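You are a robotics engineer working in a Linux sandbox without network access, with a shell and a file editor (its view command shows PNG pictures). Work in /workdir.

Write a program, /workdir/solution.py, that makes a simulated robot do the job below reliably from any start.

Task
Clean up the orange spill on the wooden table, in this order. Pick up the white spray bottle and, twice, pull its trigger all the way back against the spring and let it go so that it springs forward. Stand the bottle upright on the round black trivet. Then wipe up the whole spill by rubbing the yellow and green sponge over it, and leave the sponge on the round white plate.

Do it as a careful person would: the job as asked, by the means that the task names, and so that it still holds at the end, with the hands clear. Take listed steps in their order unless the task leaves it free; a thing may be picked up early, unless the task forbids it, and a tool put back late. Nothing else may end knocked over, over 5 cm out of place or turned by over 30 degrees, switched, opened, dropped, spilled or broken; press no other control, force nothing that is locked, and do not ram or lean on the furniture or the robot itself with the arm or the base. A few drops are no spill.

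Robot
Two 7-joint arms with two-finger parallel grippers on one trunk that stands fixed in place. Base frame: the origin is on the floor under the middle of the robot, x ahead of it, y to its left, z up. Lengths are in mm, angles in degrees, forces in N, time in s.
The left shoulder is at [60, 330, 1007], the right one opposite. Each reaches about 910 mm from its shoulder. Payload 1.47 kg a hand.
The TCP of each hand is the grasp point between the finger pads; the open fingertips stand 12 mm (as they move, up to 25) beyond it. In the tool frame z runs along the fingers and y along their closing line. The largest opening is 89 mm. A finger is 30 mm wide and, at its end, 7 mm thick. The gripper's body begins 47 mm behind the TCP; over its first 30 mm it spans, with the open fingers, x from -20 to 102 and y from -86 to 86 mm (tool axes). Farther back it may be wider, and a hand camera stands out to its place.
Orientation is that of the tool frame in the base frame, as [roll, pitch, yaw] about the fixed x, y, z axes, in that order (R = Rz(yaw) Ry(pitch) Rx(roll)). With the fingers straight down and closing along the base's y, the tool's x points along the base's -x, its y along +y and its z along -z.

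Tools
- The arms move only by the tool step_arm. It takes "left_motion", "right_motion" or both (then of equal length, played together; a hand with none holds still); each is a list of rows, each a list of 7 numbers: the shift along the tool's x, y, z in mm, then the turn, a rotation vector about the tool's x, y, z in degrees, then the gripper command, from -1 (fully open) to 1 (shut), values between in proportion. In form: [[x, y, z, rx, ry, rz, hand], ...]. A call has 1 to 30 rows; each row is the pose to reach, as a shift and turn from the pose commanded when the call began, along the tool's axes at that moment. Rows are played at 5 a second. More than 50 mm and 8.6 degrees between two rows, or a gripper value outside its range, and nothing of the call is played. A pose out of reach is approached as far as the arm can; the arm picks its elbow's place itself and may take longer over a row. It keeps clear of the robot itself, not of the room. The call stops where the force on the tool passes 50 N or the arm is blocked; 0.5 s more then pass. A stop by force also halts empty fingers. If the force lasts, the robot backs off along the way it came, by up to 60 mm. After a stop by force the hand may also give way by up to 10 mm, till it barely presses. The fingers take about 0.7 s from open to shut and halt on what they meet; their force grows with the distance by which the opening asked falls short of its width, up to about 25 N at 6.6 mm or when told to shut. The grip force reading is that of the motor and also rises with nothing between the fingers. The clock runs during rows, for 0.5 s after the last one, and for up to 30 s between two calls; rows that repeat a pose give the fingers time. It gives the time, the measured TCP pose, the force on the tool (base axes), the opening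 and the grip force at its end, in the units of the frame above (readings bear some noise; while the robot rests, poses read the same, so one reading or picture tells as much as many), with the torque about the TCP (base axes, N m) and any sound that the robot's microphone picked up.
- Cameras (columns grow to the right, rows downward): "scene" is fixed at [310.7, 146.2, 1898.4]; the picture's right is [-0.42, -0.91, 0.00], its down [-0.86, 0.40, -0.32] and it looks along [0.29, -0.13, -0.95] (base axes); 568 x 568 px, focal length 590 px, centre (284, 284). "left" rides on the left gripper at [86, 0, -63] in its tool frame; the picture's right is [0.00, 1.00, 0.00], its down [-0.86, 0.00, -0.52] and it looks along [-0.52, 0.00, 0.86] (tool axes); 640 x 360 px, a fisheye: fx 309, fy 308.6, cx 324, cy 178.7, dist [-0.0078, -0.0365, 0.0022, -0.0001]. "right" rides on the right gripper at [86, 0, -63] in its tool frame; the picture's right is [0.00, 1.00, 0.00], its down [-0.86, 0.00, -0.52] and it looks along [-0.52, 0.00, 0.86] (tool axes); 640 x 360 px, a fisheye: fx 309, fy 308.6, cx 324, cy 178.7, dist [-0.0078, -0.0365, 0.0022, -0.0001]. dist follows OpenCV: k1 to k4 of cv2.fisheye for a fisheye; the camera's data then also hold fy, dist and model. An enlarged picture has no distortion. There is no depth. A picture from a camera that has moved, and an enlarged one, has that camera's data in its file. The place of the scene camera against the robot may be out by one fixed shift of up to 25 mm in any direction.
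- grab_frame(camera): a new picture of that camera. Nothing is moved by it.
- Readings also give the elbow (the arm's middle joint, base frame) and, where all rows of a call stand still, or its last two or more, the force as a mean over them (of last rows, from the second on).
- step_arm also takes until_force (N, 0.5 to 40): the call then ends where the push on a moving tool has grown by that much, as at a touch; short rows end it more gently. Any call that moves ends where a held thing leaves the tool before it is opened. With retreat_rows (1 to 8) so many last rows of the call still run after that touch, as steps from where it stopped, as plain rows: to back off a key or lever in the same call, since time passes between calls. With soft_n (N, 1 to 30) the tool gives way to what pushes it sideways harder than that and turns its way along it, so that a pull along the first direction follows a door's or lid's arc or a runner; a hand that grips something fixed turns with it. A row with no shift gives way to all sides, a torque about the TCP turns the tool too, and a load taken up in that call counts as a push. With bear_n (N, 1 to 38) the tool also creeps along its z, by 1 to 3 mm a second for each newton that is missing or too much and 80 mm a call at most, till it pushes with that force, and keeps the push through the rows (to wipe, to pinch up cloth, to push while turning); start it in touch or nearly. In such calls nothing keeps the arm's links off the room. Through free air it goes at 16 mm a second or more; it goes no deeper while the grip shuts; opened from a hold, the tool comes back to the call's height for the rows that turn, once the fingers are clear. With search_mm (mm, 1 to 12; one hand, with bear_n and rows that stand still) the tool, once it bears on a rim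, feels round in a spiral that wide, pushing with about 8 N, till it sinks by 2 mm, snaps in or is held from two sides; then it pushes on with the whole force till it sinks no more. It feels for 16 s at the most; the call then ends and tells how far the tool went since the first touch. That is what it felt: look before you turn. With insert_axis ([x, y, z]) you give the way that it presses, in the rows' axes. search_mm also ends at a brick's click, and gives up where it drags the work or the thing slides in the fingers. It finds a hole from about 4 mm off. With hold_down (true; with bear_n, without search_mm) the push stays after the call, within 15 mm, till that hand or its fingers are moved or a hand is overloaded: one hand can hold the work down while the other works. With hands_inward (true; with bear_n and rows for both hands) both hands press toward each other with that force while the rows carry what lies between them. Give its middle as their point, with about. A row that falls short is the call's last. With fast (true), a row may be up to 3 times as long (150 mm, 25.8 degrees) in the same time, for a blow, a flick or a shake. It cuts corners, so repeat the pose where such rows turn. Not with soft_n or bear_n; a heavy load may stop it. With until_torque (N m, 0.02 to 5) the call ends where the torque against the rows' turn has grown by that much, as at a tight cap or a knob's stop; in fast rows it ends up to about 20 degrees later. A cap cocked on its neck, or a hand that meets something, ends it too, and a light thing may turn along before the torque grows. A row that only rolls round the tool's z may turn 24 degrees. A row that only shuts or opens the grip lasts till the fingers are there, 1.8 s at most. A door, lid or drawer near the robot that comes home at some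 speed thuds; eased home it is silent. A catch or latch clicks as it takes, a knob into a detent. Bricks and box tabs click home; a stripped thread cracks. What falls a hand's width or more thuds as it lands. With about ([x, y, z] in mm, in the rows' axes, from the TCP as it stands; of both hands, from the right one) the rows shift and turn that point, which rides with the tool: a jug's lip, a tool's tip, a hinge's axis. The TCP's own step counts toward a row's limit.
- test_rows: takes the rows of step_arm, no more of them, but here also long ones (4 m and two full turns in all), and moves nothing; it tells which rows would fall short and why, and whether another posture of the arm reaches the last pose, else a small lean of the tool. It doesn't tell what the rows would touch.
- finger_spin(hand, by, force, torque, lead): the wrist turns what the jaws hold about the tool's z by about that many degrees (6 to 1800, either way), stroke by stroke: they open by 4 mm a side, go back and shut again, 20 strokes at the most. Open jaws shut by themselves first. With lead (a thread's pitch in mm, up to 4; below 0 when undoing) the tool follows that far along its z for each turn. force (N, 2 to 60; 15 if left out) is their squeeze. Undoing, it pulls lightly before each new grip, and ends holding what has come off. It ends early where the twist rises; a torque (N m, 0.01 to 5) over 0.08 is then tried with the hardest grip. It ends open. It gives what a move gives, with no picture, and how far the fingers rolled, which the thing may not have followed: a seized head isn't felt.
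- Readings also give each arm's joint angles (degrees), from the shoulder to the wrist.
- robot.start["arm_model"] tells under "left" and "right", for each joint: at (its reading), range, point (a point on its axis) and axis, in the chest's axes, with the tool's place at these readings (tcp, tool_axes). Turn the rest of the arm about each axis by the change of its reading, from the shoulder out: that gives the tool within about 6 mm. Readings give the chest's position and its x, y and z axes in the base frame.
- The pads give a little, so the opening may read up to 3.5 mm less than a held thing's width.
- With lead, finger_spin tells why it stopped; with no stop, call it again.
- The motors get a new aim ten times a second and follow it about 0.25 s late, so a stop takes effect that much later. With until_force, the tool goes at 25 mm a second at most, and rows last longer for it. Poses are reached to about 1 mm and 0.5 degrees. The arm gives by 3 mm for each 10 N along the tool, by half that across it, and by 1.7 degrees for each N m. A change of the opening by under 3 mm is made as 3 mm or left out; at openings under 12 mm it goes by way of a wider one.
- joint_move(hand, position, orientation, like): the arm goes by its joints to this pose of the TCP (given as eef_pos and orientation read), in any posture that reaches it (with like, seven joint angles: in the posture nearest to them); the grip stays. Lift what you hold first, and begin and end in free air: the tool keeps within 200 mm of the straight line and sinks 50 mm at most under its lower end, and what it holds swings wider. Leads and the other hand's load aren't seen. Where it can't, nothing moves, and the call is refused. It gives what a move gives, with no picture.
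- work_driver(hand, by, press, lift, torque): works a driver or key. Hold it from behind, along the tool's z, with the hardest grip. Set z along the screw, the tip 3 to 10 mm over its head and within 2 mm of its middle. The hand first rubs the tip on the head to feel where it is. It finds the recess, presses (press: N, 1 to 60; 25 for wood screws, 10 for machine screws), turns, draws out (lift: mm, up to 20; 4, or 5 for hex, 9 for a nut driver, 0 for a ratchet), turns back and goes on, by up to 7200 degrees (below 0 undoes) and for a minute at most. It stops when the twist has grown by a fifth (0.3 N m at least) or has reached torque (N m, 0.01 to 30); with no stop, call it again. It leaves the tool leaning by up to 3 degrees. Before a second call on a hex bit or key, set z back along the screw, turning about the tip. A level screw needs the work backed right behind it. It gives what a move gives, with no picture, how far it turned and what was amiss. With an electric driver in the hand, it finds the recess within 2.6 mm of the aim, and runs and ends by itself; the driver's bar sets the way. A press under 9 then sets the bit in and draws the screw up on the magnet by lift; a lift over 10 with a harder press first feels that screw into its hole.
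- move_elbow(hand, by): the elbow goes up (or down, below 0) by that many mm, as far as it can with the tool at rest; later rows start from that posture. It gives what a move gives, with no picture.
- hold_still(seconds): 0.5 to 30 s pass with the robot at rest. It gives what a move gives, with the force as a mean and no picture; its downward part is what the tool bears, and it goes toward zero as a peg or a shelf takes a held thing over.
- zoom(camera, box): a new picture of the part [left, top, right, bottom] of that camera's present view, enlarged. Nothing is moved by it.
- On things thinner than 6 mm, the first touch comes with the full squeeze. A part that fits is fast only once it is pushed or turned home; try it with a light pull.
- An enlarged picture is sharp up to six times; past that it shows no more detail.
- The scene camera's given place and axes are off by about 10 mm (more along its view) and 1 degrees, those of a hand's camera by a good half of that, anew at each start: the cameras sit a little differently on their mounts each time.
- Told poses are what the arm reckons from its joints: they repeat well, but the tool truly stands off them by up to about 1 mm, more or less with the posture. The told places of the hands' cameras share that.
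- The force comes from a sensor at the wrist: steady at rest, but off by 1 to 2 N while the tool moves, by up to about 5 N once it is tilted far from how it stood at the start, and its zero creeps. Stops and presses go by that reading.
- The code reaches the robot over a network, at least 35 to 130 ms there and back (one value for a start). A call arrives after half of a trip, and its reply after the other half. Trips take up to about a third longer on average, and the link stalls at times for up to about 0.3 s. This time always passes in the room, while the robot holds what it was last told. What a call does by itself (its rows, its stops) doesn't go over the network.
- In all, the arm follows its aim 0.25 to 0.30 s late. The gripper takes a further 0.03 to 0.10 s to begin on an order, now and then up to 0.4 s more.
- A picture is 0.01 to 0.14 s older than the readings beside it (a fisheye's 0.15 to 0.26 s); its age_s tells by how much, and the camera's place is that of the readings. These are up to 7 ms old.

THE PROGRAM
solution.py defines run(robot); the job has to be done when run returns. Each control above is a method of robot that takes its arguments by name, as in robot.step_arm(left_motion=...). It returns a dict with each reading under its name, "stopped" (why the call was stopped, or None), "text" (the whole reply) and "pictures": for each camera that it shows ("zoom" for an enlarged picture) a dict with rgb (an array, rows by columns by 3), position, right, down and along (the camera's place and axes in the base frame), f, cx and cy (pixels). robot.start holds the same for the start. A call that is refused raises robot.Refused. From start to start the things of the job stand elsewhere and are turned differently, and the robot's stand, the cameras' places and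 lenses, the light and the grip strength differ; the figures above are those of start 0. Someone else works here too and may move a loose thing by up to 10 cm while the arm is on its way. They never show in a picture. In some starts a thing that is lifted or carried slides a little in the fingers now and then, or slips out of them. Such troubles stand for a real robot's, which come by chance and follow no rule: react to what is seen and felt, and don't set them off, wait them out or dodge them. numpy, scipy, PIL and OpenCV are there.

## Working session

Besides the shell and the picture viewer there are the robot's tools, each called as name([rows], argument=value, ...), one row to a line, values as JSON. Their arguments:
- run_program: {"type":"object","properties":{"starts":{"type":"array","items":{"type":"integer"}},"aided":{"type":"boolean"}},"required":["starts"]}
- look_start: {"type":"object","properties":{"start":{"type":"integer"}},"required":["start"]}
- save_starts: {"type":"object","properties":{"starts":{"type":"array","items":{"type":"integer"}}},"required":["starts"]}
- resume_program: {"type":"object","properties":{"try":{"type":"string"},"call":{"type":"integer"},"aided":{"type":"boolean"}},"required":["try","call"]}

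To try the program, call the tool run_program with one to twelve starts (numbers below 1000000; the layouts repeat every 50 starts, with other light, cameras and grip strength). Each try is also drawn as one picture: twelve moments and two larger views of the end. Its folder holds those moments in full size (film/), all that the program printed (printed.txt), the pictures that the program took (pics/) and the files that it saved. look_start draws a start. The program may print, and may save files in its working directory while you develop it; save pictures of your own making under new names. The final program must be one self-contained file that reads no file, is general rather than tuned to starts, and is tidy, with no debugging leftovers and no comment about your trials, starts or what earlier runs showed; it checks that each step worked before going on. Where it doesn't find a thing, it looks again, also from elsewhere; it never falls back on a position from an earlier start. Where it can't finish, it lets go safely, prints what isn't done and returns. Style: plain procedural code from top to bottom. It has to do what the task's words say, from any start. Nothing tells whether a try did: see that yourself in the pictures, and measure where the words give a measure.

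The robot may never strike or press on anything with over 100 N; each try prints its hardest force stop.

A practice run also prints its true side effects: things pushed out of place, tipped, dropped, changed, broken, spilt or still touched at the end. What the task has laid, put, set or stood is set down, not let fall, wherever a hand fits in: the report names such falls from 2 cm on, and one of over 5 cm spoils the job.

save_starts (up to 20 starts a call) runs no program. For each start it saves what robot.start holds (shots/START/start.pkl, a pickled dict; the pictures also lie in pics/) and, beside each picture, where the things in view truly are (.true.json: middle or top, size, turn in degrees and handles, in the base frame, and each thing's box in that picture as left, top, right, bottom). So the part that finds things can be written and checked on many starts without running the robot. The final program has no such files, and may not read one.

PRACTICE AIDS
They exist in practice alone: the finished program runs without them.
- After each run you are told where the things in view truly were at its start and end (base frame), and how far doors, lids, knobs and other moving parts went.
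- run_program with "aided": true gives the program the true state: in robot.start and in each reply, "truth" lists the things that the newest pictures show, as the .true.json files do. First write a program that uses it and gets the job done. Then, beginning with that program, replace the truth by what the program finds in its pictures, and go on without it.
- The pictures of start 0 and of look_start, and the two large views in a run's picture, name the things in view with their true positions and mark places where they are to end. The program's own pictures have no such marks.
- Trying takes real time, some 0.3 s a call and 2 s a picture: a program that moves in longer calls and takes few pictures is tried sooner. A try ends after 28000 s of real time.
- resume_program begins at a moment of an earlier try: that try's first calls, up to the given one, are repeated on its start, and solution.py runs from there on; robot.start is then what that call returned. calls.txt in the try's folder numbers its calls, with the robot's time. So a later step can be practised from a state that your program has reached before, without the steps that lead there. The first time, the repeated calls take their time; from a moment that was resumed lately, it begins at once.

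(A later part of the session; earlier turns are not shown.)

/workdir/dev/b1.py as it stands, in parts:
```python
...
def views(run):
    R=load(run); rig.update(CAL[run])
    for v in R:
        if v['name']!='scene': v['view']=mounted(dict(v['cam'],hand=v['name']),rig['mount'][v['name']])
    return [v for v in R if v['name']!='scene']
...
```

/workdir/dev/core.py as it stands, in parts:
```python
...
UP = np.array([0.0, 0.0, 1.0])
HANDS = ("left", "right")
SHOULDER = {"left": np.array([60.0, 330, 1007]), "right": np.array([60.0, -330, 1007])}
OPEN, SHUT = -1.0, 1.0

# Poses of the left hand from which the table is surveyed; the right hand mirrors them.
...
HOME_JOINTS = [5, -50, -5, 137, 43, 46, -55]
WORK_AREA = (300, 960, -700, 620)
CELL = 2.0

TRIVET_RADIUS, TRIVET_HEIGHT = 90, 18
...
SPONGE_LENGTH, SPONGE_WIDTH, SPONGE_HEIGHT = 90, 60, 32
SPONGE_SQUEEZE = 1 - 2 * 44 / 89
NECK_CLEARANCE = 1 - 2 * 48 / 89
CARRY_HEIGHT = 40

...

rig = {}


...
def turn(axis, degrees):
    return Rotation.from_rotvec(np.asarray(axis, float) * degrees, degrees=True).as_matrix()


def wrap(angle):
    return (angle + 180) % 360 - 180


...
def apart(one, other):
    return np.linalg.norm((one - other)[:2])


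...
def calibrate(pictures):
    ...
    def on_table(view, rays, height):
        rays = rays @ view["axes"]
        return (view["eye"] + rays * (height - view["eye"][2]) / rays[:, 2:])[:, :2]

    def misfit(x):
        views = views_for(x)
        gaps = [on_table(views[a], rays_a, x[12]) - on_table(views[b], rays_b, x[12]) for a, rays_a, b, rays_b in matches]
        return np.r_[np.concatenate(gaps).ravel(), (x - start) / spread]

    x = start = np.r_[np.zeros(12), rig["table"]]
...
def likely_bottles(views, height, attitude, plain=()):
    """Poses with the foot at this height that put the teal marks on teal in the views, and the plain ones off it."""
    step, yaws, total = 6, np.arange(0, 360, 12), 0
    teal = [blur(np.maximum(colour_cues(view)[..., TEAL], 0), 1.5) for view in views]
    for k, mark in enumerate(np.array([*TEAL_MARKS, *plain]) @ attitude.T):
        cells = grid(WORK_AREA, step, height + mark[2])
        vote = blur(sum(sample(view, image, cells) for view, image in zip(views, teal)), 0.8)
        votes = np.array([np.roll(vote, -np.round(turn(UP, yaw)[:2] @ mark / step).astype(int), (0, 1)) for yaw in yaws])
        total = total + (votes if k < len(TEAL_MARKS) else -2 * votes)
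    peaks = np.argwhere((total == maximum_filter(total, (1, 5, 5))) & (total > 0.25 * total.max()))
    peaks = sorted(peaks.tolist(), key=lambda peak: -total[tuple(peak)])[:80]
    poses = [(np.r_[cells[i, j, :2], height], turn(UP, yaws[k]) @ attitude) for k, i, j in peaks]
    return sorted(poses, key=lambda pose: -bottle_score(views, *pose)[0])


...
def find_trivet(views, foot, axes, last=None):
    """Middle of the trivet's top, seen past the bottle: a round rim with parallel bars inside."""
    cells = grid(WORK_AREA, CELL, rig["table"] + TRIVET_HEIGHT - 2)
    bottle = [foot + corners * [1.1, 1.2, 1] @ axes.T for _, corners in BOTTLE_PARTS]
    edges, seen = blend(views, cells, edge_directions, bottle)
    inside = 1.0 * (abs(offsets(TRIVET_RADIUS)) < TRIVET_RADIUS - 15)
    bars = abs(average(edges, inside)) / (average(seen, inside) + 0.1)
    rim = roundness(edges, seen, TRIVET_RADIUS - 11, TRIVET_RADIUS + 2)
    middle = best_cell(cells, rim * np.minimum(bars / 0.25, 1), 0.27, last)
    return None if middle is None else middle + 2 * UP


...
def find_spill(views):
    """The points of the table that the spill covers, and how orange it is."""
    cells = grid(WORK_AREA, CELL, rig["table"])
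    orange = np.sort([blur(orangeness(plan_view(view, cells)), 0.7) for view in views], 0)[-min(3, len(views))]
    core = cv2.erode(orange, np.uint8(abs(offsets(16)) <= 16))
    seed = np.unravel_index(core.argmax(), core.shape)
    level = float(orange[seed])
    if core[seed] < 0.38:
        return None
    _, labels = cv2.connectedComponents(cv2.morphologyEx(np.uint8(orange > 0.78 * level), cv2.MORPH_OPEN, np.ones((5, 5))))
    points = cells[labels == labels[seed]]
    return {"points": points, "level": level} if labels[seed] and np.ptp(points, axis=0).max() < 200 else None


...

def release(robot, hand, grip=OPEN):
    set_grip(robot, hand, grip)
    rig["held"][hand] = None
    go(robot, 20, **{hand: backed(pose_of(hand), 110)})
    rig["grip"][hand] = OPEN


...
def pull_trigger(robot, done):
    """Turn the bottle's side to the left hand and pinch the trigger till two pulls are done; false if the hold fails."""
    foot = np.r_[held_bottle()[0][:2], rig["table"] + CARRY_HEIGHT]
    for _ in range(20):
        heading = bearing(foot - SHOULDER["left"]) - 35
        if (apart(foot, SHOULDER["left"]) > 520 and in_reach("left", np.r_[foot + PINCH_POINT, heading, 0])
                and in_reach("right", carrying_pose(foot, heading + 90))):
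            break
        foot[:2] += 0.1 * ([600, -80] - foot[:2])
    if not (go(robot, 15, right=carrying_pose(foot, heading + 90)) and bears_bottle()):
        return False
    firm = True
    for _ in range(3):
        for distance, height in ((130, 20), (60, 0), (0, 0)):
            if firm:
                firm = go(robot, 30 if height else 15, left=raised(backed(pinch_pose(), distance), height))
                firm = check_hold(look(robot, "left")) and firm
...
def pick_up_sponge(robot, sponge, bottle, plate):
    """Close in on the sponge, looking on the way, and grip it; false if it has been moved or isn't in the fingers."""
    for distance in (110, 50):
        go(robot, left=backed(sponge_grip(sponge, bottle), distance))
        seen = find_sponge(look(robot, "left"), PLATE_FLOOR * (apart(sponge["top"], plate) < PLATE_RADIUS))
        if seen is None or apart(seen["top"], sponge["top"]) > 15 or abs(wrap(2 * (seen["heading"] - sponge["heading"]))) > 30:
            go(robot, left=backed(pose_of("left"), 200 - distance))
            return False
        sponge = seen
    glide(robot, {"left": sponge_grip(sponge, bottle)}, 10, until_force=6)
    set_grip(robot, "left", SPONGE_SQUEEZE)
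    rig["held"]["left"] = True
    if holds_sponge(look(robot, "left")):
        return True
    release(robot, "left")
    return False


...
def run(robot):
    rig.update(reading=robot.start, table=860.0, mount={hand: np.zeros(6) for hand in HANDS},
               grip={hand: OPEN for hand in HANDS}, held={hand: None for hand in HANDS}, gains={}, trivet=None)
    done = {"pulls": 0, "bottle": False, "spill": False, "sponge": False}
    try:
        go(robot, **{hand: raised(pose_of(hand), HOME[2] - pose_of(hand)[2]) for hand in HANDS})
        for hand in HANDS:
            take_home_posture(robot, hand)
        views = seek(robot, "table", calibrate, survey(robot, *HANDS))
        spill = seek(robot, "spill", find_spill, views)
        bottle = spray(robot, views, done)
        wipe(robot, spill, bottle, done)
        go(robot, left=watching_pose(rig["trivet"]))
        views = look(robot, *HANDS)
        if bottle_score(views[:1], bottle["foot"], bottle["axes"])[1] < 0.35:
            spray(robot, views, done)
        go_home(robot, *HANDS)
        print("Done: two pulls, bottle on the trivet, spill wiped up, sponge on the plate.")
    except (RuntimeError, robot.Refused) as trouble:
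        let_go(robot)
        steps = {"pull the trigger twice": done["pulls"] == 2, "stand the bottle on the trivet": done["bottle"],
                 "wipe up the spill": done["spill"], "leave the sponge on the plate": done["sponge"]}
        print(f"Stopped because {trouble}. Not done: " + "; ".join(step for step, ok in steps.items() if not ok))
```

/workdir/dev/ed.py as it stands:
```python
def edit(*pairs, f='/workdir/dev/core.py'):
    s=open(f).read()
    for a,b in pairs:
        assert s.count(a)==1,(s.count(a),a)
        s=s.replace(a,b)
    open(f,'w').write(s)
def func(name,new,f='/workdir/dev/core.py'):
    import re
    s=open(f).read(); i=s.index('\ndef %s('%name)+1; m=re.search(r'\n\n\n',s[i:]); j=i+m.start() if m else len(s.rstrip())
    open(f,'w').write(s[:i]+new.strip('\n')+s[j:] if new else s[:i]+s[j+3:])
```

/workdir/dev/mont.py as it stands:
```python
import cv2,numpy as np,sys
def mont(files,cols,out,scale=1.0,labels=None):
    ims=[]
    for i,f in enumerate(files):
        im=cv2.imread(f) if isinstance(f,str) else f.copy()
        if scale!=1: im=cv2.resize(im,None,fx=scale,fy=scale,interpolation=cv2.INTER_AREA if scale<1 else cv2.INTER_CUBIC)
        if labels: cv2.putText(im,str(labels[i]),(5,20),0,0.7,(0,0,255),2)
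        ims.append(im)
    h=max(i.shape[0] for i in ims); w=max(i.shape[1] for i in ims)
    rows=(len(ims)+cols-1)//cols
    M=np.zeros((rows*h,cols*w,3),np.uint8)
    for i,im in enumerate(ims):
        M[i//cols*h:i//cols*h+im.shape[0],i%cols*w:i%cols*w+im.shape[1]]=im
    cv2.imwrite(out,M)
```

```bash
cd /workdir && python - <<'EOF'
import sys; sys.path.insert(0,'/workdir/dev')
from ed import *
edit(
('''        gaps = [on_table(views[a], rays_a, x[12]) - on_table(views[b], rays_b, x[12]) for a, rays_a, b, rays_b in matches]
''','''        gaps = [on_table(views[a], rays_a, x[12]) - on_table(views[b], rays_b, x[12])
                for a, rays_a, b, rays_b in matches]
'''),
('''        votes = np.array([np.roll(vote, -np.round(turn(UP, yaw)[:2] @ mark / step).astype(int), (0, 1)) for yaw in yaws])
''','''        shifts = [-np.round(turn(UP, yaw)[:2] @ mark / step).astype(int) for yaw in yaws]
        votes = np.array([np.roll(vote, shift, (0, 1)) for shift in shifts])
'''),
('''    _, labels = cv2.connectedComponents(cv2.morphologyEx(np.uint8(orange > 0.78 * level), cv2.MORPH_OPEN, np.ones((5, 5))))
''','''    patches = cv2.morphologyEx(np.uint8(orange > 0.78 * level), cv2.MORPH_OPEN, np.ones((5, 5)))
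    labels = cv2.connectedComponents(patches)[1]
'''),
("""Turn the bottle's side to the left hand and pinch the trigger till two pulls are done; false if the hold fails.""",
 """Turn the bottle's side to the left hand, which pinches the trigger twice; false if the hold fails."""),
('''        if seen is None or apart(seen["top"], sponge["top"]) > 15 or abs(wrap(2 * (seen["heading"] - sponge["heading"]))) > 30:
''','''        if (seen is None or apart(seen["top"], sponge["top"]) > 15
                or abs(wrap(2 * (seen["heading"] - sponge["heading"]))) > 30):
'''),
("np.minimum(bars / 0.25, 1), 0.27, last)","np.minimum(bars / 0.25, 1), 0.25, last)"),
("([600, -80] - foot[:2])","(BETWEEN_HANDS - foot[:2])"),
("table=860.0,","table=USUAL_TABLE_HEIGHT,"),
('''WORK_AREA = (300, 960, -700, 620)
CELL = 2.0
''','''BETWEEN_HANDS = np.array([600.0, -80])

# The area that is searched (x from, to; y from, to), its cell size, and where measuring the table's height begins.
WORK_AREA = (300, 960, -700, 620)
CELL = 2.0
USUAL_TABLE_HEIGHT = 860.0
'''),
('''SPONGE_SQUEEZE = 1 - 2 * 44 / 89
NECK_CLEARANCE = 1 - 2 * 48 / 89
''',''),
('''OPEN, SHUT = -1.0, 1.0
''','''
# Gripper commands; the last two are openings of 44 and 48 mm.
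OPEN, SHUT = -1.0, 1.0
SPONGE_SQUEEZE, NECK_CLEARANCE = 1 - 2 * 44 / 89, 1 - 2 * 48 / 89
'''),
('''rig = {}
''','''# What is known so far: the last reading, the cameras' calibration, the table, the trivet and what the hands hold.
rig = {}
'''),
('''def release(robot, hand, grip=OPEN):
''','''def release(robot, hand, grip=OPEN):
    """Open the fingers this far and draw the hand back; its next move opens them fully."""
'''),
('''    rig.update(reading=robot.start, table=USUAL_TABLE_HEIGHT, mount={hand: np.zeros(6) for hand in HANDS},
''','''    rig.update(reading=robot.start, table=USUAL_TABLE_HEIGHT, mount={hand: np.zeros(6) for hand in HANDS},
'''))
EOF
awk 'length>120{print FILENAME":"FNR": "length": "$0}' dev/core.py; sed -n 1,60p dev/core.py; sed -n '/^def raising_path/,/^def pinch_pose/p;/^def spray/,/^# ---/p' dev/core.py
```

```text
"""Work the spray bottle's trigger twice, stand it on the trivet, wipe up the spill and leave the sponge on the plate.

The right hand holds the bottle by its head while the left one pinches the trigger against the collar;
the left hand then does the wiping. A hand's pose is [x, y, z, heading, dip]: the fingers point along
the heading, dip degrees below level, and close along a level line.
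"""
import itertools

import cv2
import numpy as np
from scipy.ndimage import maximum_filter
from scipy.optimize import least_squares, minimize
from scipy.signal import fftconvolve
from scipy.spatial.transform import Rotation

UP = np.array([0.0, 0.0, 1.0])
HANDS = ("left", "right")
SHOULDER = {"left": np.array([60.0, 330, 1007]), "right": np.array([60.0, -330, 1007])}

# Gripper commands; the last two are openings of 44 and 48 mm.
OPEN, SHUT = -1.0, 1.0
SPONGE_SQUEEZE, NECK_CLEARANCE = 1 - 2 * 44 / 89, 1 - 2 * 48 / 89

# Poses of the left hand from which the table is surveyed; the right hand mirrors them.
SURVEY = [(380, 220, 1250, -170, 90), (450, 250, 1230, -110, 55), (560, 300, 1250, -65, 25), (440, 260, 1250, -35, 28)]
HOME = SURVEY[-1]
HOME_JOINTS = [5, -50, -5, 137, 43, 46, -55]
BETWEEN_HANDS = np.array([600.0, -80])

# The area that is searched (x from, to; y from, to), its cell size, and where measuring the table's height begins.
WORK_AREA = (300, 960, -700, 620)
CELL = 2.0
USUAL_TABLE_HEIGHT = 860.0

TRIVET_RADIUS, TRIVET_HEIGHT = 90, 18
PLATE_RADIUS, PLATE_HEIGHT, PLATE_FLOOR = 100, 20, 6
SPONGE_LENGTH, SPONGE_WIDTH, SPONGE_HEIGHT = 90, 60, 32
CARRY_HEIGHT = 40

# Places on the bottle: x toward the nozzle, z up the neck from the foot.
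HEAD = np.array([0, 0, 240.0])
GRIP_POINT = np.array([0, 0, 260.0])
PINCH_POINT = np.array([9.5, 0, 205])
NECK_POINT = np.array([0, 0, 189.0])
TRIGGER_PIVOT = np.array([35.5, 0, 248])
TEAL_MARKS = np.array([[0, 0, 216.0], [51, 0, 259], [43, 0, 220]])
PLAIN_MARKS = np.array([[0, 0, 257.0], [25, 0, 259], [-25, 0, 250], [0, 0, 185]])
TEAL, WHITE = 0, 1

# Ways in which a fit may move the bottle: (0 to 2 shift, 3 to 5 turn, in its own axes; first step).
ON_FOOT = [(0, 6), (1, 6), (5, 8)]
FLAT = [(0, 5), (2, 5), (4, 4)]
FREELY = [(0, 5), (1, 5), (2, 6), (3, 4), (4, 4), (5, 6)]

# What is known so far: the last reading, the cameras' calibration, the table, the trivet and what the hands hold.
rig = {}


# ---------------------------------------------------------------- geometry and cameras

def raising_path(hand, bottle, spot):
    """Poses of a hand that takes the fallen bottle by its neck, tips it up about its foot and lifts it over a spot."""
    edge, heading = np.r_[bottle["foot"][:2], rig["table"]], bearing(bottle["axes"][:, 2])
    neck = turn(UP, -heading) @ (bottle["foot"] + bottle["axes"] @ NECK_POINT - edge)
    off = wrap(bearing(spot - SHOULDER[hand]) - heading)
    shares = np.linspace(0, 1, 45)
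    headings = heading + (off - np.clip(off, -35, 35)) * shares ** 2
    arc = [np.r_[edge + turn(UP, heading) @ turn([0, -1, 0], 90 * share) @ neck + CARRY_HEIGHT * share ** 3 * UP,
                 heading, 90 - 90 * share] for share, heading in zip(shares, headings)]
    over = np.r_[spot[:2], arc[-1][2:]]
    return [*arc, *np.linspace(arc[-1], over, int(apart(arc[-1], over) / 15) + 2)]


def raise_bottle(robot, bottle, spot):
    """Stand the fallen bottle up on a free spot, with the hand that has more room for it."""
    hands = [hand for hand in HANDS if all(in_reach(hand, pose) for pose in raising_path(hand, bottle, spot))]
    if not hands:
        raise RuntimeError("the bottle has fallen out of reach")
    hand = max(hands, key=lambda hand: apart(bottle["foot"], SHOULDER[hand]))
    for distance in (140, 60):
        glide(robot, {hand: backed(raising_path(hand, bottle, spot)[0], distance)}, 30)
        bottle = fit_bottle(look(robot, *HANDS), bottle["foot"], bottle["axes"], FREELY)
    path = raising_path(hand, bottle, spot)
    set_grip(robot, hand, NECK_CLEARANCE)
    if bottle["match"] > 0.5:
        glide(robot, {hand: path[0]}, 5, until_force=6)
    if np.linalg.norm(way_to(hand, path[0])) < 18:
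        set_grip(robot, hand, SHUT)
    if 24 < gap(hand) < 42:
        play(robot, {hand: [pose for pose in path if pose[2] > pose_of(hand)[2]]})
        lower(robot, hand, CARRY_HEIGHT + 20, 4)
        set_grip(robot, hand, NECK_CLEARANCE)
        lower(robot, hand, 12, 12)
    release(robot, hand, NECK_CLEARANCE)
    glide(robot, {hand: raised(pose_of(hand), 100)}, 30)
    go_home(robot, hand)


def pinch_pose():
def spray(robot, views, done):
    """Work the trigger twice and leave the bottle standing on the trivet, as far as that is still to do."""
    bottle, stood, done["bottle"] = None, done["bottle"], False
    for _ in range(10):
        seen = seek(robot, "bottle", find_bottle, views, bottle)
        if seen["lean"] > 20:
            views = survey(robot, *HANDS)
            seen = seek(robot, "bottle", find_bottle, views, bottle)
        if seen["lean"] > 20:
            raise_bottle(robot, seen, (bottle or seen)["foot"])
            views, stood = look(robot, *HANDS), False
            continue
        bottle = seen
        track_trivet(robot, views, bottle["foot"], bottle["axes"])
        if stood and apart(bottle["foot"], rig["trivet"]) < 35:
            done["bottle"] = True
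            go_home(robot, *HANDS)
            return bottle
        go_home(robot, "left")
        if pick_up_bottle(robot, bottle):
            stood = (done["pulls"] == 2 or pull_trigger(robot, done)) and stand_on_trivet(robot)
            if not stood:
                put_bottle_back(robot)
        views = look(robot, *HANDS)
    raise RuntimeError("the bottle keeps getting away")


# ---------------------------------------------------------------- the sponge
```

```bash
cd /workdir && cp dev/core.py solution.py && python -c "import solution" && grep -n -i 'truth\|open(\|pickle\|imwrite' solution.py; md5sum solution.py
```

```text
8d29b419607aa1ed515450eb2bb03d00  solution.py
```

run_program(starts=[20,21,22,23,24,25,26,27,28,29,30,31], aided=false)

```text
start 20: the program ran to its end; ended at 178 s after 121 calls; force stops 0; side effects: none; picture: runs/029_start20/film.png
truly, at the start (base frame, mm): spray bottle middle [683.0, -60.0, 995.0], turned -10.0 degrees; spray bottle trigger middle [646.0, -54.0, 1085.0], turned to -0.0 degrees (shut 0.0, open 20.0); trivet middle [541.0, -268.0, 869.0], turned -40.0 degrees; sponge middle [507.0, -13.0, 876.0]; side plate middle [538.0, 306.0, 870.0], turned -148.0 degrees
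truly, at the end (base frame, mm): spray bottle middle [544.0, -268.0, 1013.0], turned 17.0 degrees; spray bottle trigger middle [509.0, -279.0, 1103.0], turned to -0.0 degrees (shut 0.0, open 20.0); trivet middle [541.0, -268.0, 869.0], turned -40.0 degrees; sponge middle [538.0, 304.0, 882.0]; side plate middle [538.0, 306.0, 870.0], turned -148.0 degrees
truly, parts that move: spray bottle trigger turns from 0 (shut) to 20 (open) degrees: -0 at the start, -0 to 20 on the way, -0 at the end; hot plate dial turns from 0 (shut) to -240 (open) degrees: -0 at the start, -0 to -0 on the way, -0 at the end
Done: two pulls, bottle on the trivet, spill wiped up, sponge on the plate.

start 21: the program ran to its end; ended at 182 s after 119 calls; force stops 0; side effects: none; picture: runs/029_start21/film.png
truly, at the start (base frame, mm): spray bottle middle [504.0, -222.0, 995.0], turned 86.0 degrees; spray bottle trigger middle [501.0, -258.0, 1085.0], turned to -0.0 degrees (shut 0.0, open 20.0); trivet middle [657.0, -453.0, 869.0], turned -89.0 degrees; sponge middle [505.0, 31.0, 876.0]; side plate middle [594.0, 279.0, 870.0], turned -117.0 degrees
truly, at the end (base frame, mm): spray bottle middle [656.0, -455.0, 1013.0], turned -2.0 degrees; spray bottle trigger middle [620.0, -454.0, 1103.0], turned to -0.0 degrees (shut 0.0, open 20.0); trivet middle [657.0, -453.0, 869.0], turned -89.0 degrees; sponge middle [591.0, 278.0, 882.0]; side plate middle [594.0, 279.0, 870.0], turned -117.0 degrees
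truly, parts that move: spray bottle trigger turns from 0 (shut) to 20 (open) degrees: -0 at the start, -0 to 20 on the way, -0 at the end; hot plate dial turns from 0 (shut) to -240 (open) degrees: -0 at the start, -0 to -0 on the way, -0 at the end
Done: two pulls, bottle on the trivet, spill wiped up, sponge on the plate.

start 22: the program ran to its end; ended at 206 s after 149 calls; force stops 0; side effects: none; picture: runs/029_start22/film.png
truly, at the start (base frame, mm): spray bottle middle [478.0, -260.0, 995.0], turned 2.0 degrees; spray bottle trigger middle [442.0, -261.0, 1085.0], turned to -0.0 degrees (shut 0.0, open 20.0); trivet middle [545.0, -472.0, 869.0], turned -85.0 degrees; sponge middle [524.0, 102.0, 876.0]; side plate middle [555.0, 294.0, 870.0], turned 30.0 degrees
truly, at the end (base frame, mm): spray bottle middle [551.0, -475.0, 1013.0], turned -6.0 degrees; spray bottle trigger middle [515.0, -471.0, 1103.0], turned to -0.0 degrees (shut 0.0, open 20.0); trivet middle [545.0, -472.0, 869.0], turned -85.0 degrees; sponge middle [554.0, 294.0, 882.0]; side plate middle [555.0, 294.0, 870.0], turned 30.0 degrees
truly, parts that move: spray bottle trigger turns from 0 (shut) to 20 (open) degrees: -0 at the start, -0 to 20 on the way, -0 at the end; hot plate dial turns from 0 (shut) to -240 (open) degrees: -0 at the start, -0 to -0 on the way, -0 at the end
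Done: two pulls, bottle on the trivet, spill wiped up, sponge on the plate.

start 23: the program ran to its end; ended at 241 s after 178 calls; force stops 0; side effects: none; picture: runs/029_start23/film.png
truly, at the start (base frame, mm): spray bottle middle [618.0, -60.0, 995.0], turned 16.0 degrees; spray bottle trigger middle [582.0, -70.0, 1085.0], turned to -0.0 degrees (shut 0.0, open 20.0); trivet middle [505.0, -442.0, 869.0], turned 111.0 degrees; sponge middle [453.0, 16.0, 876.0]; side plate middle [476.0, 256.0, 870.0], turned -59.0 degrees
truly, at the end (base frame, mm): spray bottle middle [505.0, -442.0, 1013.0], turned -4.0 degrees; spray bottle trigger middle [469.0, -439.0, 1103.0], turned to -0.0 degrees (shut 0.0, open 20.0); trivet middle [505.0, -442.0, 869.0], turned 111.0 degrees; sponge middle [475.0, 255.0, 882.0]; side plate middle [476.0, 256.0, 870.0], turned -59.0 degrees
truly, parts that move: spray bottle trigger turns from 0 (shut) to 20 (open) degrees: -0 at the start, -0 to 20 on the way, -0 at the end; hot plate dial turns from 0 (shut) to -240 (open) degrees: -0 at the start, -0 to -0 on the way, -0 at the end
Done: two pulls, bottle on the trivet, spill wiped up, sponge on the plate.

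start 24: the program ran to its end; ended at 175 s after 121 calls; force stops 0; side effects: none; picture: runs/029_start24/film.png
truly, at the start (base frame, mm): spray bottle middle [537.0, -198.0, 995.0], turned -139.0 degrees; spray bottle trigger middle [565.0, -175.0, 1085.0], turned to -0.0 degrees (shut 0.0, open 20.0); trivet middle [561.0, -487.0, 869.0], turned 41.0 degrees; sponge middle [460.0, -30.0, 876.0]; side plate middle [598.0, 262.0, 870.0], turned 13.0 degrees
truly, at the end (base frame, mm): spray bottle middle [568.0, -492.0, 1013.0], turned 172.0 degrees; spray bottle trigger middle [604.0, -497.0, 1103.0], turned to -0.0 degrees (shut 0.0, open 20.0); trivet middle [561.0, -487.0, 869.0], turned 41.0 degrees; sponge middle [595.0, 262.0, 882.0]; side plate middle [598.0, 262.0, 870.0], turned 13.0 degrees
truly, parts that move: spray bottle trigger turns from 0 (shut) to 20 (open) degrees: -0 at the start, -0 to 20 on the way, -0 at the end; hot plate dial turns from 0 (shut) to -240 (open) degrees: -0 at the start, -0 to -0 on the way, -0 at the end
Done: two pulls, bottle on the trivet, spill wiped up, sponge on the plate.

start 25: the program ran to its end; ended at 181 s after 119 calls; force stops 0; side effects: none; picture: runs/029_start25/film.png
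truly, at the start (base frame, mm): spray bottle middle [536.0, -182.0, 995.0], turned -85.0 degrees; spray bottle trigger middle [532.0, -145.0, 1085.0], turned to -0.0 degrees (shut 0.0, open 20.0); trivet middle [473.0, -502.0, 869.0], turned 30.0 degrees; sponge middle [474.0, -22.0, 876.0]; side plate middle [609.0, 236.0, 870.0], turned -62.0 degrees
truly, at the end (base frame, mm): spray bottle middle [485.0, -505.0, 1013.0], turned 167.0 degrees; spray bottle trigger middle [521.0, -513.0, 1103.0], turned to -0.0 degrees (shut 0.0, open 20.0); trivet middle [473.0, -502.0, 869.0], turned 30.0 degrees; sponge middle [609.0, 235.0, 882.0]; side plate middle [609.0, 236.0, 870.0], turned -62.0 degrees
truly, parts that move: spray bottle trigger turns from 0 (shut) to 20 (open) degrees: -0 at the start, -0 to 20 on the way, -0 at the end; hot plate dial turns from 0 (shut) to -240 (open) degrees: -0 at the start, -0 to -0 on the way, -0 at the end
Done: two pulls, bottle on the trivet, spill wiped up, sponge on the plate.

start 26: the program ran to its end; ended at 166 s after 120 calls; force stops 0; side effects: none; picture: runs/029_start26/film.png
truly, at the start (base frame, mm): spray bottle middle [656.0, -82.0, 995.0], turned -104.0 degrees; spray bottle trigger middle [664.0, -46.0, 1085.0], turned to -0.0 degrees (shut 0.0, open 20.0); trivet middle [632.0, -265.0, 869.0], turned 100.0 degrees; sponge middle [532.0, 29.0, 876.0]; side plate middle [581.0, 320.0, 870.0], turned 56.0 degrees
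truly, at the end (base frame, mm): spray bottle middle [641.0, -265.0, 1013.0], turned -164.0 degrees; spray bottle trigger middle [677.0, -255.0, 1103.0], turned to -0.0 degrees (shut 0.0, open 20.0); trivet middle [632.0, -265.0, 869.0], turned 100.0 degrees; sponge middle [580.0, 318.0, 882.0]; side plate middle [581.0, 320.0, 870.0], turned 56.0 degrees
truly, parts that move: spray bottle trigger turns from 0 (shut) to 20 (open) degrees: -0 at the start, -0 to 20 on the way, -0 at the end; hot plate dial turns from 0 (shut) to -240 (open) degrees: -0 at the start, -0 to -0 on the way, -0 at the end
Done: two pulls, bottle on the trivet, spill wiped up, sponge on the plate.

start 27: the program ran to its end; ended at 168 s after 120 calls; force stops 0; side effects: none; picture: runs/029_start27/film.png
truly, at the start (base frame, mm): spray bottle middle [634.0, -92.0, 995.0], turned -44.0 degrees; spray bottle trigger middle [608.0, -67.0, 1085.0], turned to -0.0 degrees (shut 0.0, open 20.0); trivet middle [590.0, -435.0, 869.0], turned -14.0 degrees; sponge middle [561.0, 79.0, 876.0]; side plate middle [591.0, 334.0, 870.0], turned 77.0 degrees
truly, at the end (base frame, mm): spray bottle middle [591.0, -436.0, 1013.0], turned -1.0 degrees; spray bottle trigger middle [554.0, -435.0, 1103.0], turned to -0.0 degrees (shut 0.0, open 20.0); trivet middle [590.0, -435.0, 869.0], turned -14.0 degrees; sponge middle [587.0, 331.0, 882.0]; side plate middle [591.0, 334.0, 870.0], turned 77.0 degrees
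truly, parts that move: spray bottle trigger turns from 0 (shut) to 20 (open) degrees: -0 at the start, -0 to 20 on the way, -0 at the end; hot plate dial turns from 0 (shut) to -240 (open) degrees: -0 at the start, -0 to -0 on the way, -0 at the end
Done: two pulls, bottle on the trivet, spill wiped up, sponge on the plate.

start 28: the program ran to its end; ended at 167 s after 119 calls; force stops 0; side effects: none; picture: runs/029_start28/film.png
truly, at the start (base frame, mm): spray bottle middle [618.0, -156.0, 995.0], turned 90.0 degrees; spray bottle trigger middle [618.0, -192.0, 1085.0], turned to -0.0 degrees (shut 0.0, open 20.0); trivet middle [601.0, -425.0, 869.0], turned 147.0 degrees; sponge middle [507.0, -48.0, 876.0]; side plate middle [570.0, 268.0, 870.0], turned 171.0 degrees
truly, at the end (base frame, mm): spray bottle middle [602.0, -426.0, 1013.0], turned 0.0 degrees; spray bottle trigger middle [565.0, -426.0, 1103.0], turned to -0.0 degrees (shut 0.0, open 20.0); trivet middle [601.0, -425.0, 869.0], turned 147.0 degrees; sponge middle [570.0, 266.0, 882.0]; side plate middle [570.0, 268.0, 870.0], turned 171.0 degrees
truly, parts that move: spray bottle trigger turns from 0 (shut) to 20 (open) degrees: -0 at the start, -0 to 20 on the way, -0 at the end; hot plate dial turns from 0 (shut) to -240 (open) degrees: -0 at the start, -0 to -0 on the way, -0 at the end
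Done: two pulls, bottle on the trivet, spill wiped up, sponge on the plate.

start 29: the program ran to its end; ended at 164 s after 119 calls; force stops 0; side effects: none; picture: runs/029_start29/film.png
truly, at the start (base frame, mm): spray bottle middle [508.0, -170.0, 995.0], turned -175.0 degrees; spray bottle trigger middle [545.0, -167.0, 1085.0], turned to -0.0 degrees (shut 0.0, open 20.0); trivet middle [582.0, -378.0, 869.0], turned 88.0 degrees; sponge middle [448.0, 11.0, 876.0]; side plate middle [560.0, 301.0, 870.0], turned 29.0 degrees
truly, at the end (base frame, mm): spray bottle middle [588.0, -378.0, 1013.0], turned -175.0 degrees; spray bottle trigger middle [625.0, -375.0, 1103.0], turned to -0.0 degrees (shut 0.0, open 20.0); trivet middle [582.0, -378.0, 869.0], turned 88.0 degrees; sponge middle [557.0, 299.0, 882.0]; side plate middle [560.0, 301.0, 870.0], turned 29.0 degrees
truly, parts that move: spray bottle trigger turns from 0 (shut) to 20 (open) degrees: -0 at the start, -0 to 20 on the way, -0 at the end; hot plate dial turns from 0 (shut) to -240 (open) degrees: -0 at the start, -0 to -0 on the way, -0 at the end
Done: two pulls, bottle on the trivet, spill wiped up, sponge on the plate.

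start 30: the program ran to its end; ended at 183 s after 120 calls; force stops 0; side effects: none; picture: runs/029_start30/film.png
truly, at the start (base frame, mm): spray bottle middle [672.0, -229.0, 995.0], turned 115.0 degrees; spray bottle trigger middle [687.0, -263.0, 1085.0], turned to -0.0 degrees (shut 0.0, open 20.0); trivet middle [682.0, -428.0, 869.0], turned -5.0 degrees; sponge middle [549.0, -31.0, 876.0]; side plate middle [600.0, 301.0, 870.0], turned -24.0 degrees
truly, at the end (base frame, mm): spray bottle middle [685.0, -429.0, 1013.0], turned -179.0 degrees; spray bottle trigger middle [721.0, -428.0, 1103.0], turned to -0.0 degrees (shut 0.0, open 20.0); trivet middle [682.0, -428.0, 869.0], turned -5.0 degrees; sponge middle [599.0, 301.0, 882.0]; side plate middle [600.0, 301.0, 870.0], turned -24.0 degrees
truly, parts that move: spray bottle trigger turns from 0 (shut) to 20 (open) degrees: -0 at the start, -0 to 20 on the way, -0 at the end; hot plate dial turns from 0 (shut) to -240 (open) degrees: -0 at the start, -0 to -0 on the way, -0 at the end
Done: two pulls, bottle on the trivet, spill wiped up, sponge on the plate.

start 31: the program ran to its end; ended at 177 s after 123 calls; force stops 0; side effects: none; picture: runs/029_start31/film.png
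truly, at the start (base frame, mm): spray bottle middle [715.0, -194.0, 995.0], turned 103.0 degrees; spray bottle trigger middle [723.0, -229.0, 1085.0], turned to -0.0 degrees (shut 0.0, open 20.0); trivet middle [570.0, -405.0, 869.0], turned -160.0 degrees; sponge middle [572.0, -91.0, 876.0]; side plate middle [709.0, 175.0, 870.0], turned -8.0 degrees
truly, at the end (base frame, mm): spray bottle middle [582.0, -407.0, 1013.0], turned -179.0 degrees; spray bottle trigger middle [619.0, -406.0, 1103.0], turned to -0.0 degrees (shut 0.0, open 20.0); trivet middle [570.0, -405.0, 869.0], turned -160.0 degrees; sponge middle [708.0, 174.0, 882.0]; side plate middle [709.0, 175.0, 870.0], turned -8.0 degrees
truly, parts that move: spray bottle trigger turns from 0 (shut) to 20 (open) degrees: -0 at the start, -0 to 20 on the way, -0 at the end; hot plate dial turns from 0 (shut) to -240 (open) degrees: -0 at the start, -0 to -0 on the way, -0 at the end
Done: two pulls, bottle on the trivet, spill wiped up, sponge on the plate.
```

```bash
cd /workdir && ls runs/029_start22 runs/029_start22/film; cat > dev/ends.py <<'EOF'
import sys,glob,cv2; sys.path.insert(0,'/workdir/dev')
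from mont import mont
ims=[];labs=[]
for d in sorted(glob.glob('runs/%s_*'%sys.argv[1]),key=lambda p:int(p.split('start')[-1])):
    f=sorted(glob.glob(d+'/film/[01]*.png'))
    for p in (f[0],f[-1]):
        im=cv2.imread(p); w=im.shape[1]; h=im.shape[0]; ims.append(cv2.resize(im[:,(w-h)//2:(w+h)//2],(320,320),interpolation=cv2.INTER_AREA)); labs.append(d.split('start')[-1])
mont(ims,6,'/tmp/m.png',1.0,labs)
EOF
python dev/ends.py 029; for s in 22 23 24; do echo $s; awk '{printf "%s ", substr($4,1,1)}' runs/029_start$s/calls.txt; echo; done
```

```text
runs/029_start22:
calls.txt
film
film.png
pics
printed.txt
solution.py

runs/029_start22/film:
00_0s.png
01_17s.png
02_35s.png
03_51s.png
04_68s.png
05_80s.png
06_97s.png
07_109s.png
08_136s.png
09_162s.png
10_181s.png
11_206s.png
22
s j j s s h g g s h g g s h g g s h g g s s h g g s h g g s h g g s s s s s h g s s h s s s s h g g s s h g g s h g g s h g g s s s s h g s h g s h g s h g s h g s h g s h g s s s s h g g s s h g g s s s s h g g s h g g s s h g s h g s s h g s s s s s s s s h g g s s h g g s s s h g g s s h g g s 
23
s j j s s h g g s h g g s h g g s h g g s s h g g s h g g s h g g s s s s h g s s h s s s s h g g s s h g g s h g g s h g g s s s s h g s s h s s s s h g g s s h g g s h g g s h g g s s s s h g s h g s h g s h g s h g s h g s h g s s s s h g g s s h g g s s s s h g g s h g g s s h g s h g s s h g s s s s s s s s s h g g s s h g g s s s h g g s s h g g s 
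24
s j j s s h g g s h g g s h g g s h g g s s h g g s h g g s h g g s s s s h g s h g s h g s h g s h g s h g s h g s s s s h g g s s h g g s s s s h g g s h g g s s s h g s h g s s h g s s s s s s s s s h g g s s h g g s s s h g g s s h g g s 
```

View /tmp/m.png

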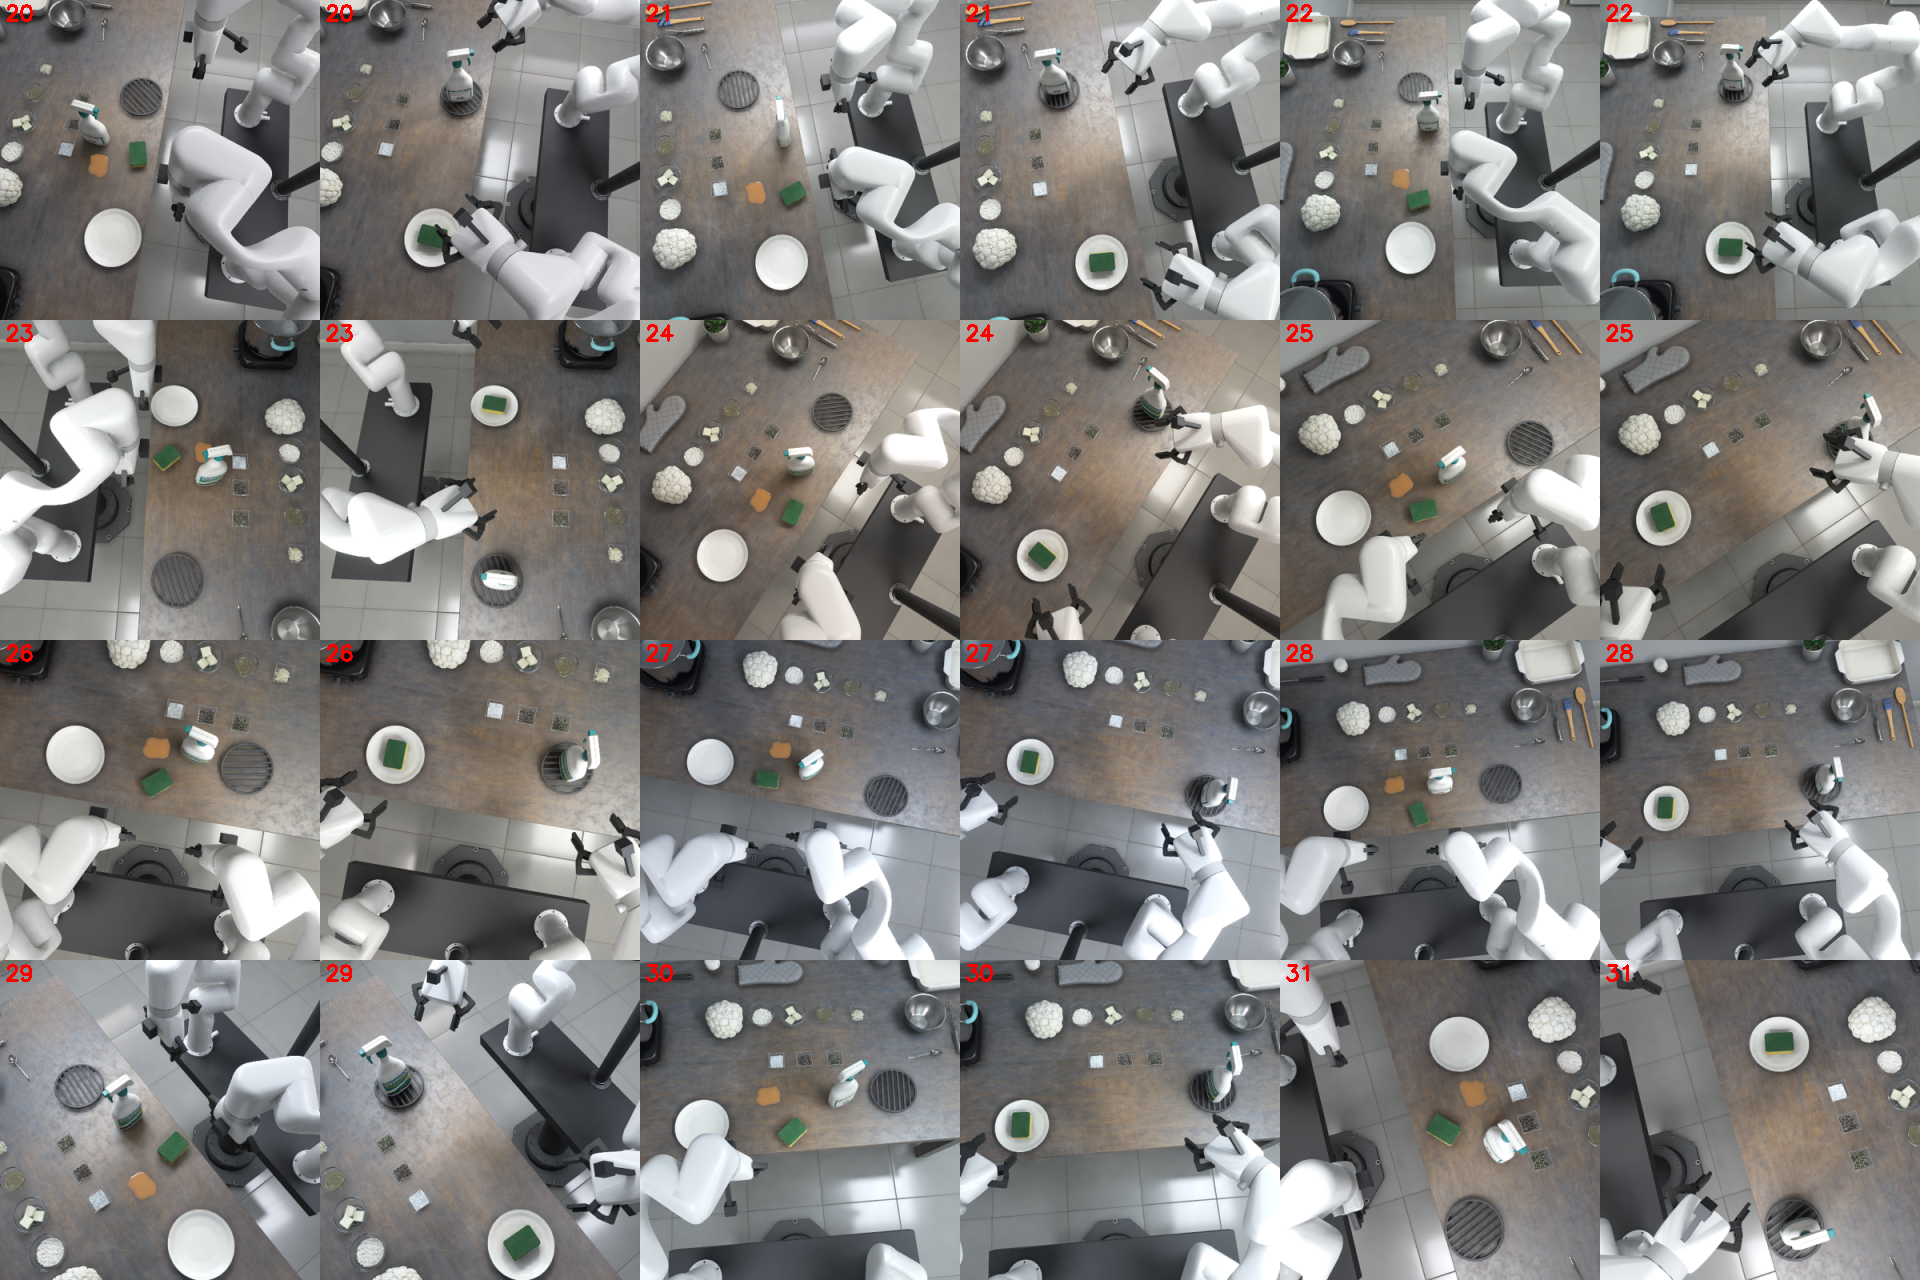

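```bash
cd /workdir && md5sum solution.py dev/core.py && wc -l solution.py && ls runs | tail -15 && cat runs/029_start22/printed.txt runs/029_start23/printed.txt; sed -n 25,70p runs/029_start22/calls.txt | cut -c1-200
```

```text
8d29b419607aa1ed515450eb2bb03d00  solution.py
8d29b419607aa1ed515450eb2bb03d00  dev/core.py
995 solution.py
028_start211
028_start217
028_start219
029_start20
029_start21
029_start22
029_start23
029_start24
029_start25
029_start26
029_start27
029_start28
029_start29
029_start30
029_start31
Done: two pulls, bottle on the trivet, spill wiped up, sponge on the plate.
Done: two pulls, bottle on the trivet, spill wiped up, sponge on the plate.
25 37.9 s grab_frame
26 40.4 s step_arm
27 41.4 s hold_still
28 41.5 s grab_frame
29 41.6 s grab_frame
30 44.6 s step_arm
31 45.6 s hold_still
32 45.7 s grab_frame
33 45.8 s grab_frame
34 47.7 s step_arm
35 50.1 s step_arm
36 51.1 s step_arm
37 54.6 s step_arm
38 55.4 s step_arm
39 56.4 s hold_still
40 56.5 s grab_frame
41 57.4 s step_arm
42 61.6 s step_arm
43 62.7 s hold_still
44 63.5 s step_arm
45 65.2 s step_arm
46 67.8 s step_arm
47 69.6 s step_arm
48 70.7 s hold_still
49 70.8 s grab_frame
50 70.8 s grab_frame
51 74.1 s step_arm
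52 75.1 s step_arm
53 76.1 s hold_still
54 76.2 s grab_frame
55 76.3 s grab_frame
56 78.5 s step_arm
57 79.5 s hold_still
58 79.6 s grab_frame
59 79.7 s grab_frame
60 82.2 s step_arm
61 83.3 s hold_still
62 83.4 s grab_frame
63 83.5 s grab_frame
64 85.4 s step_arm
65 87.2 s step_arm
66 88.2 s step_arm
67 91.5 s step_arm
68 92.6 s hold_still
69 92.7 s grab_frame
70 94.4 s step_arm
```

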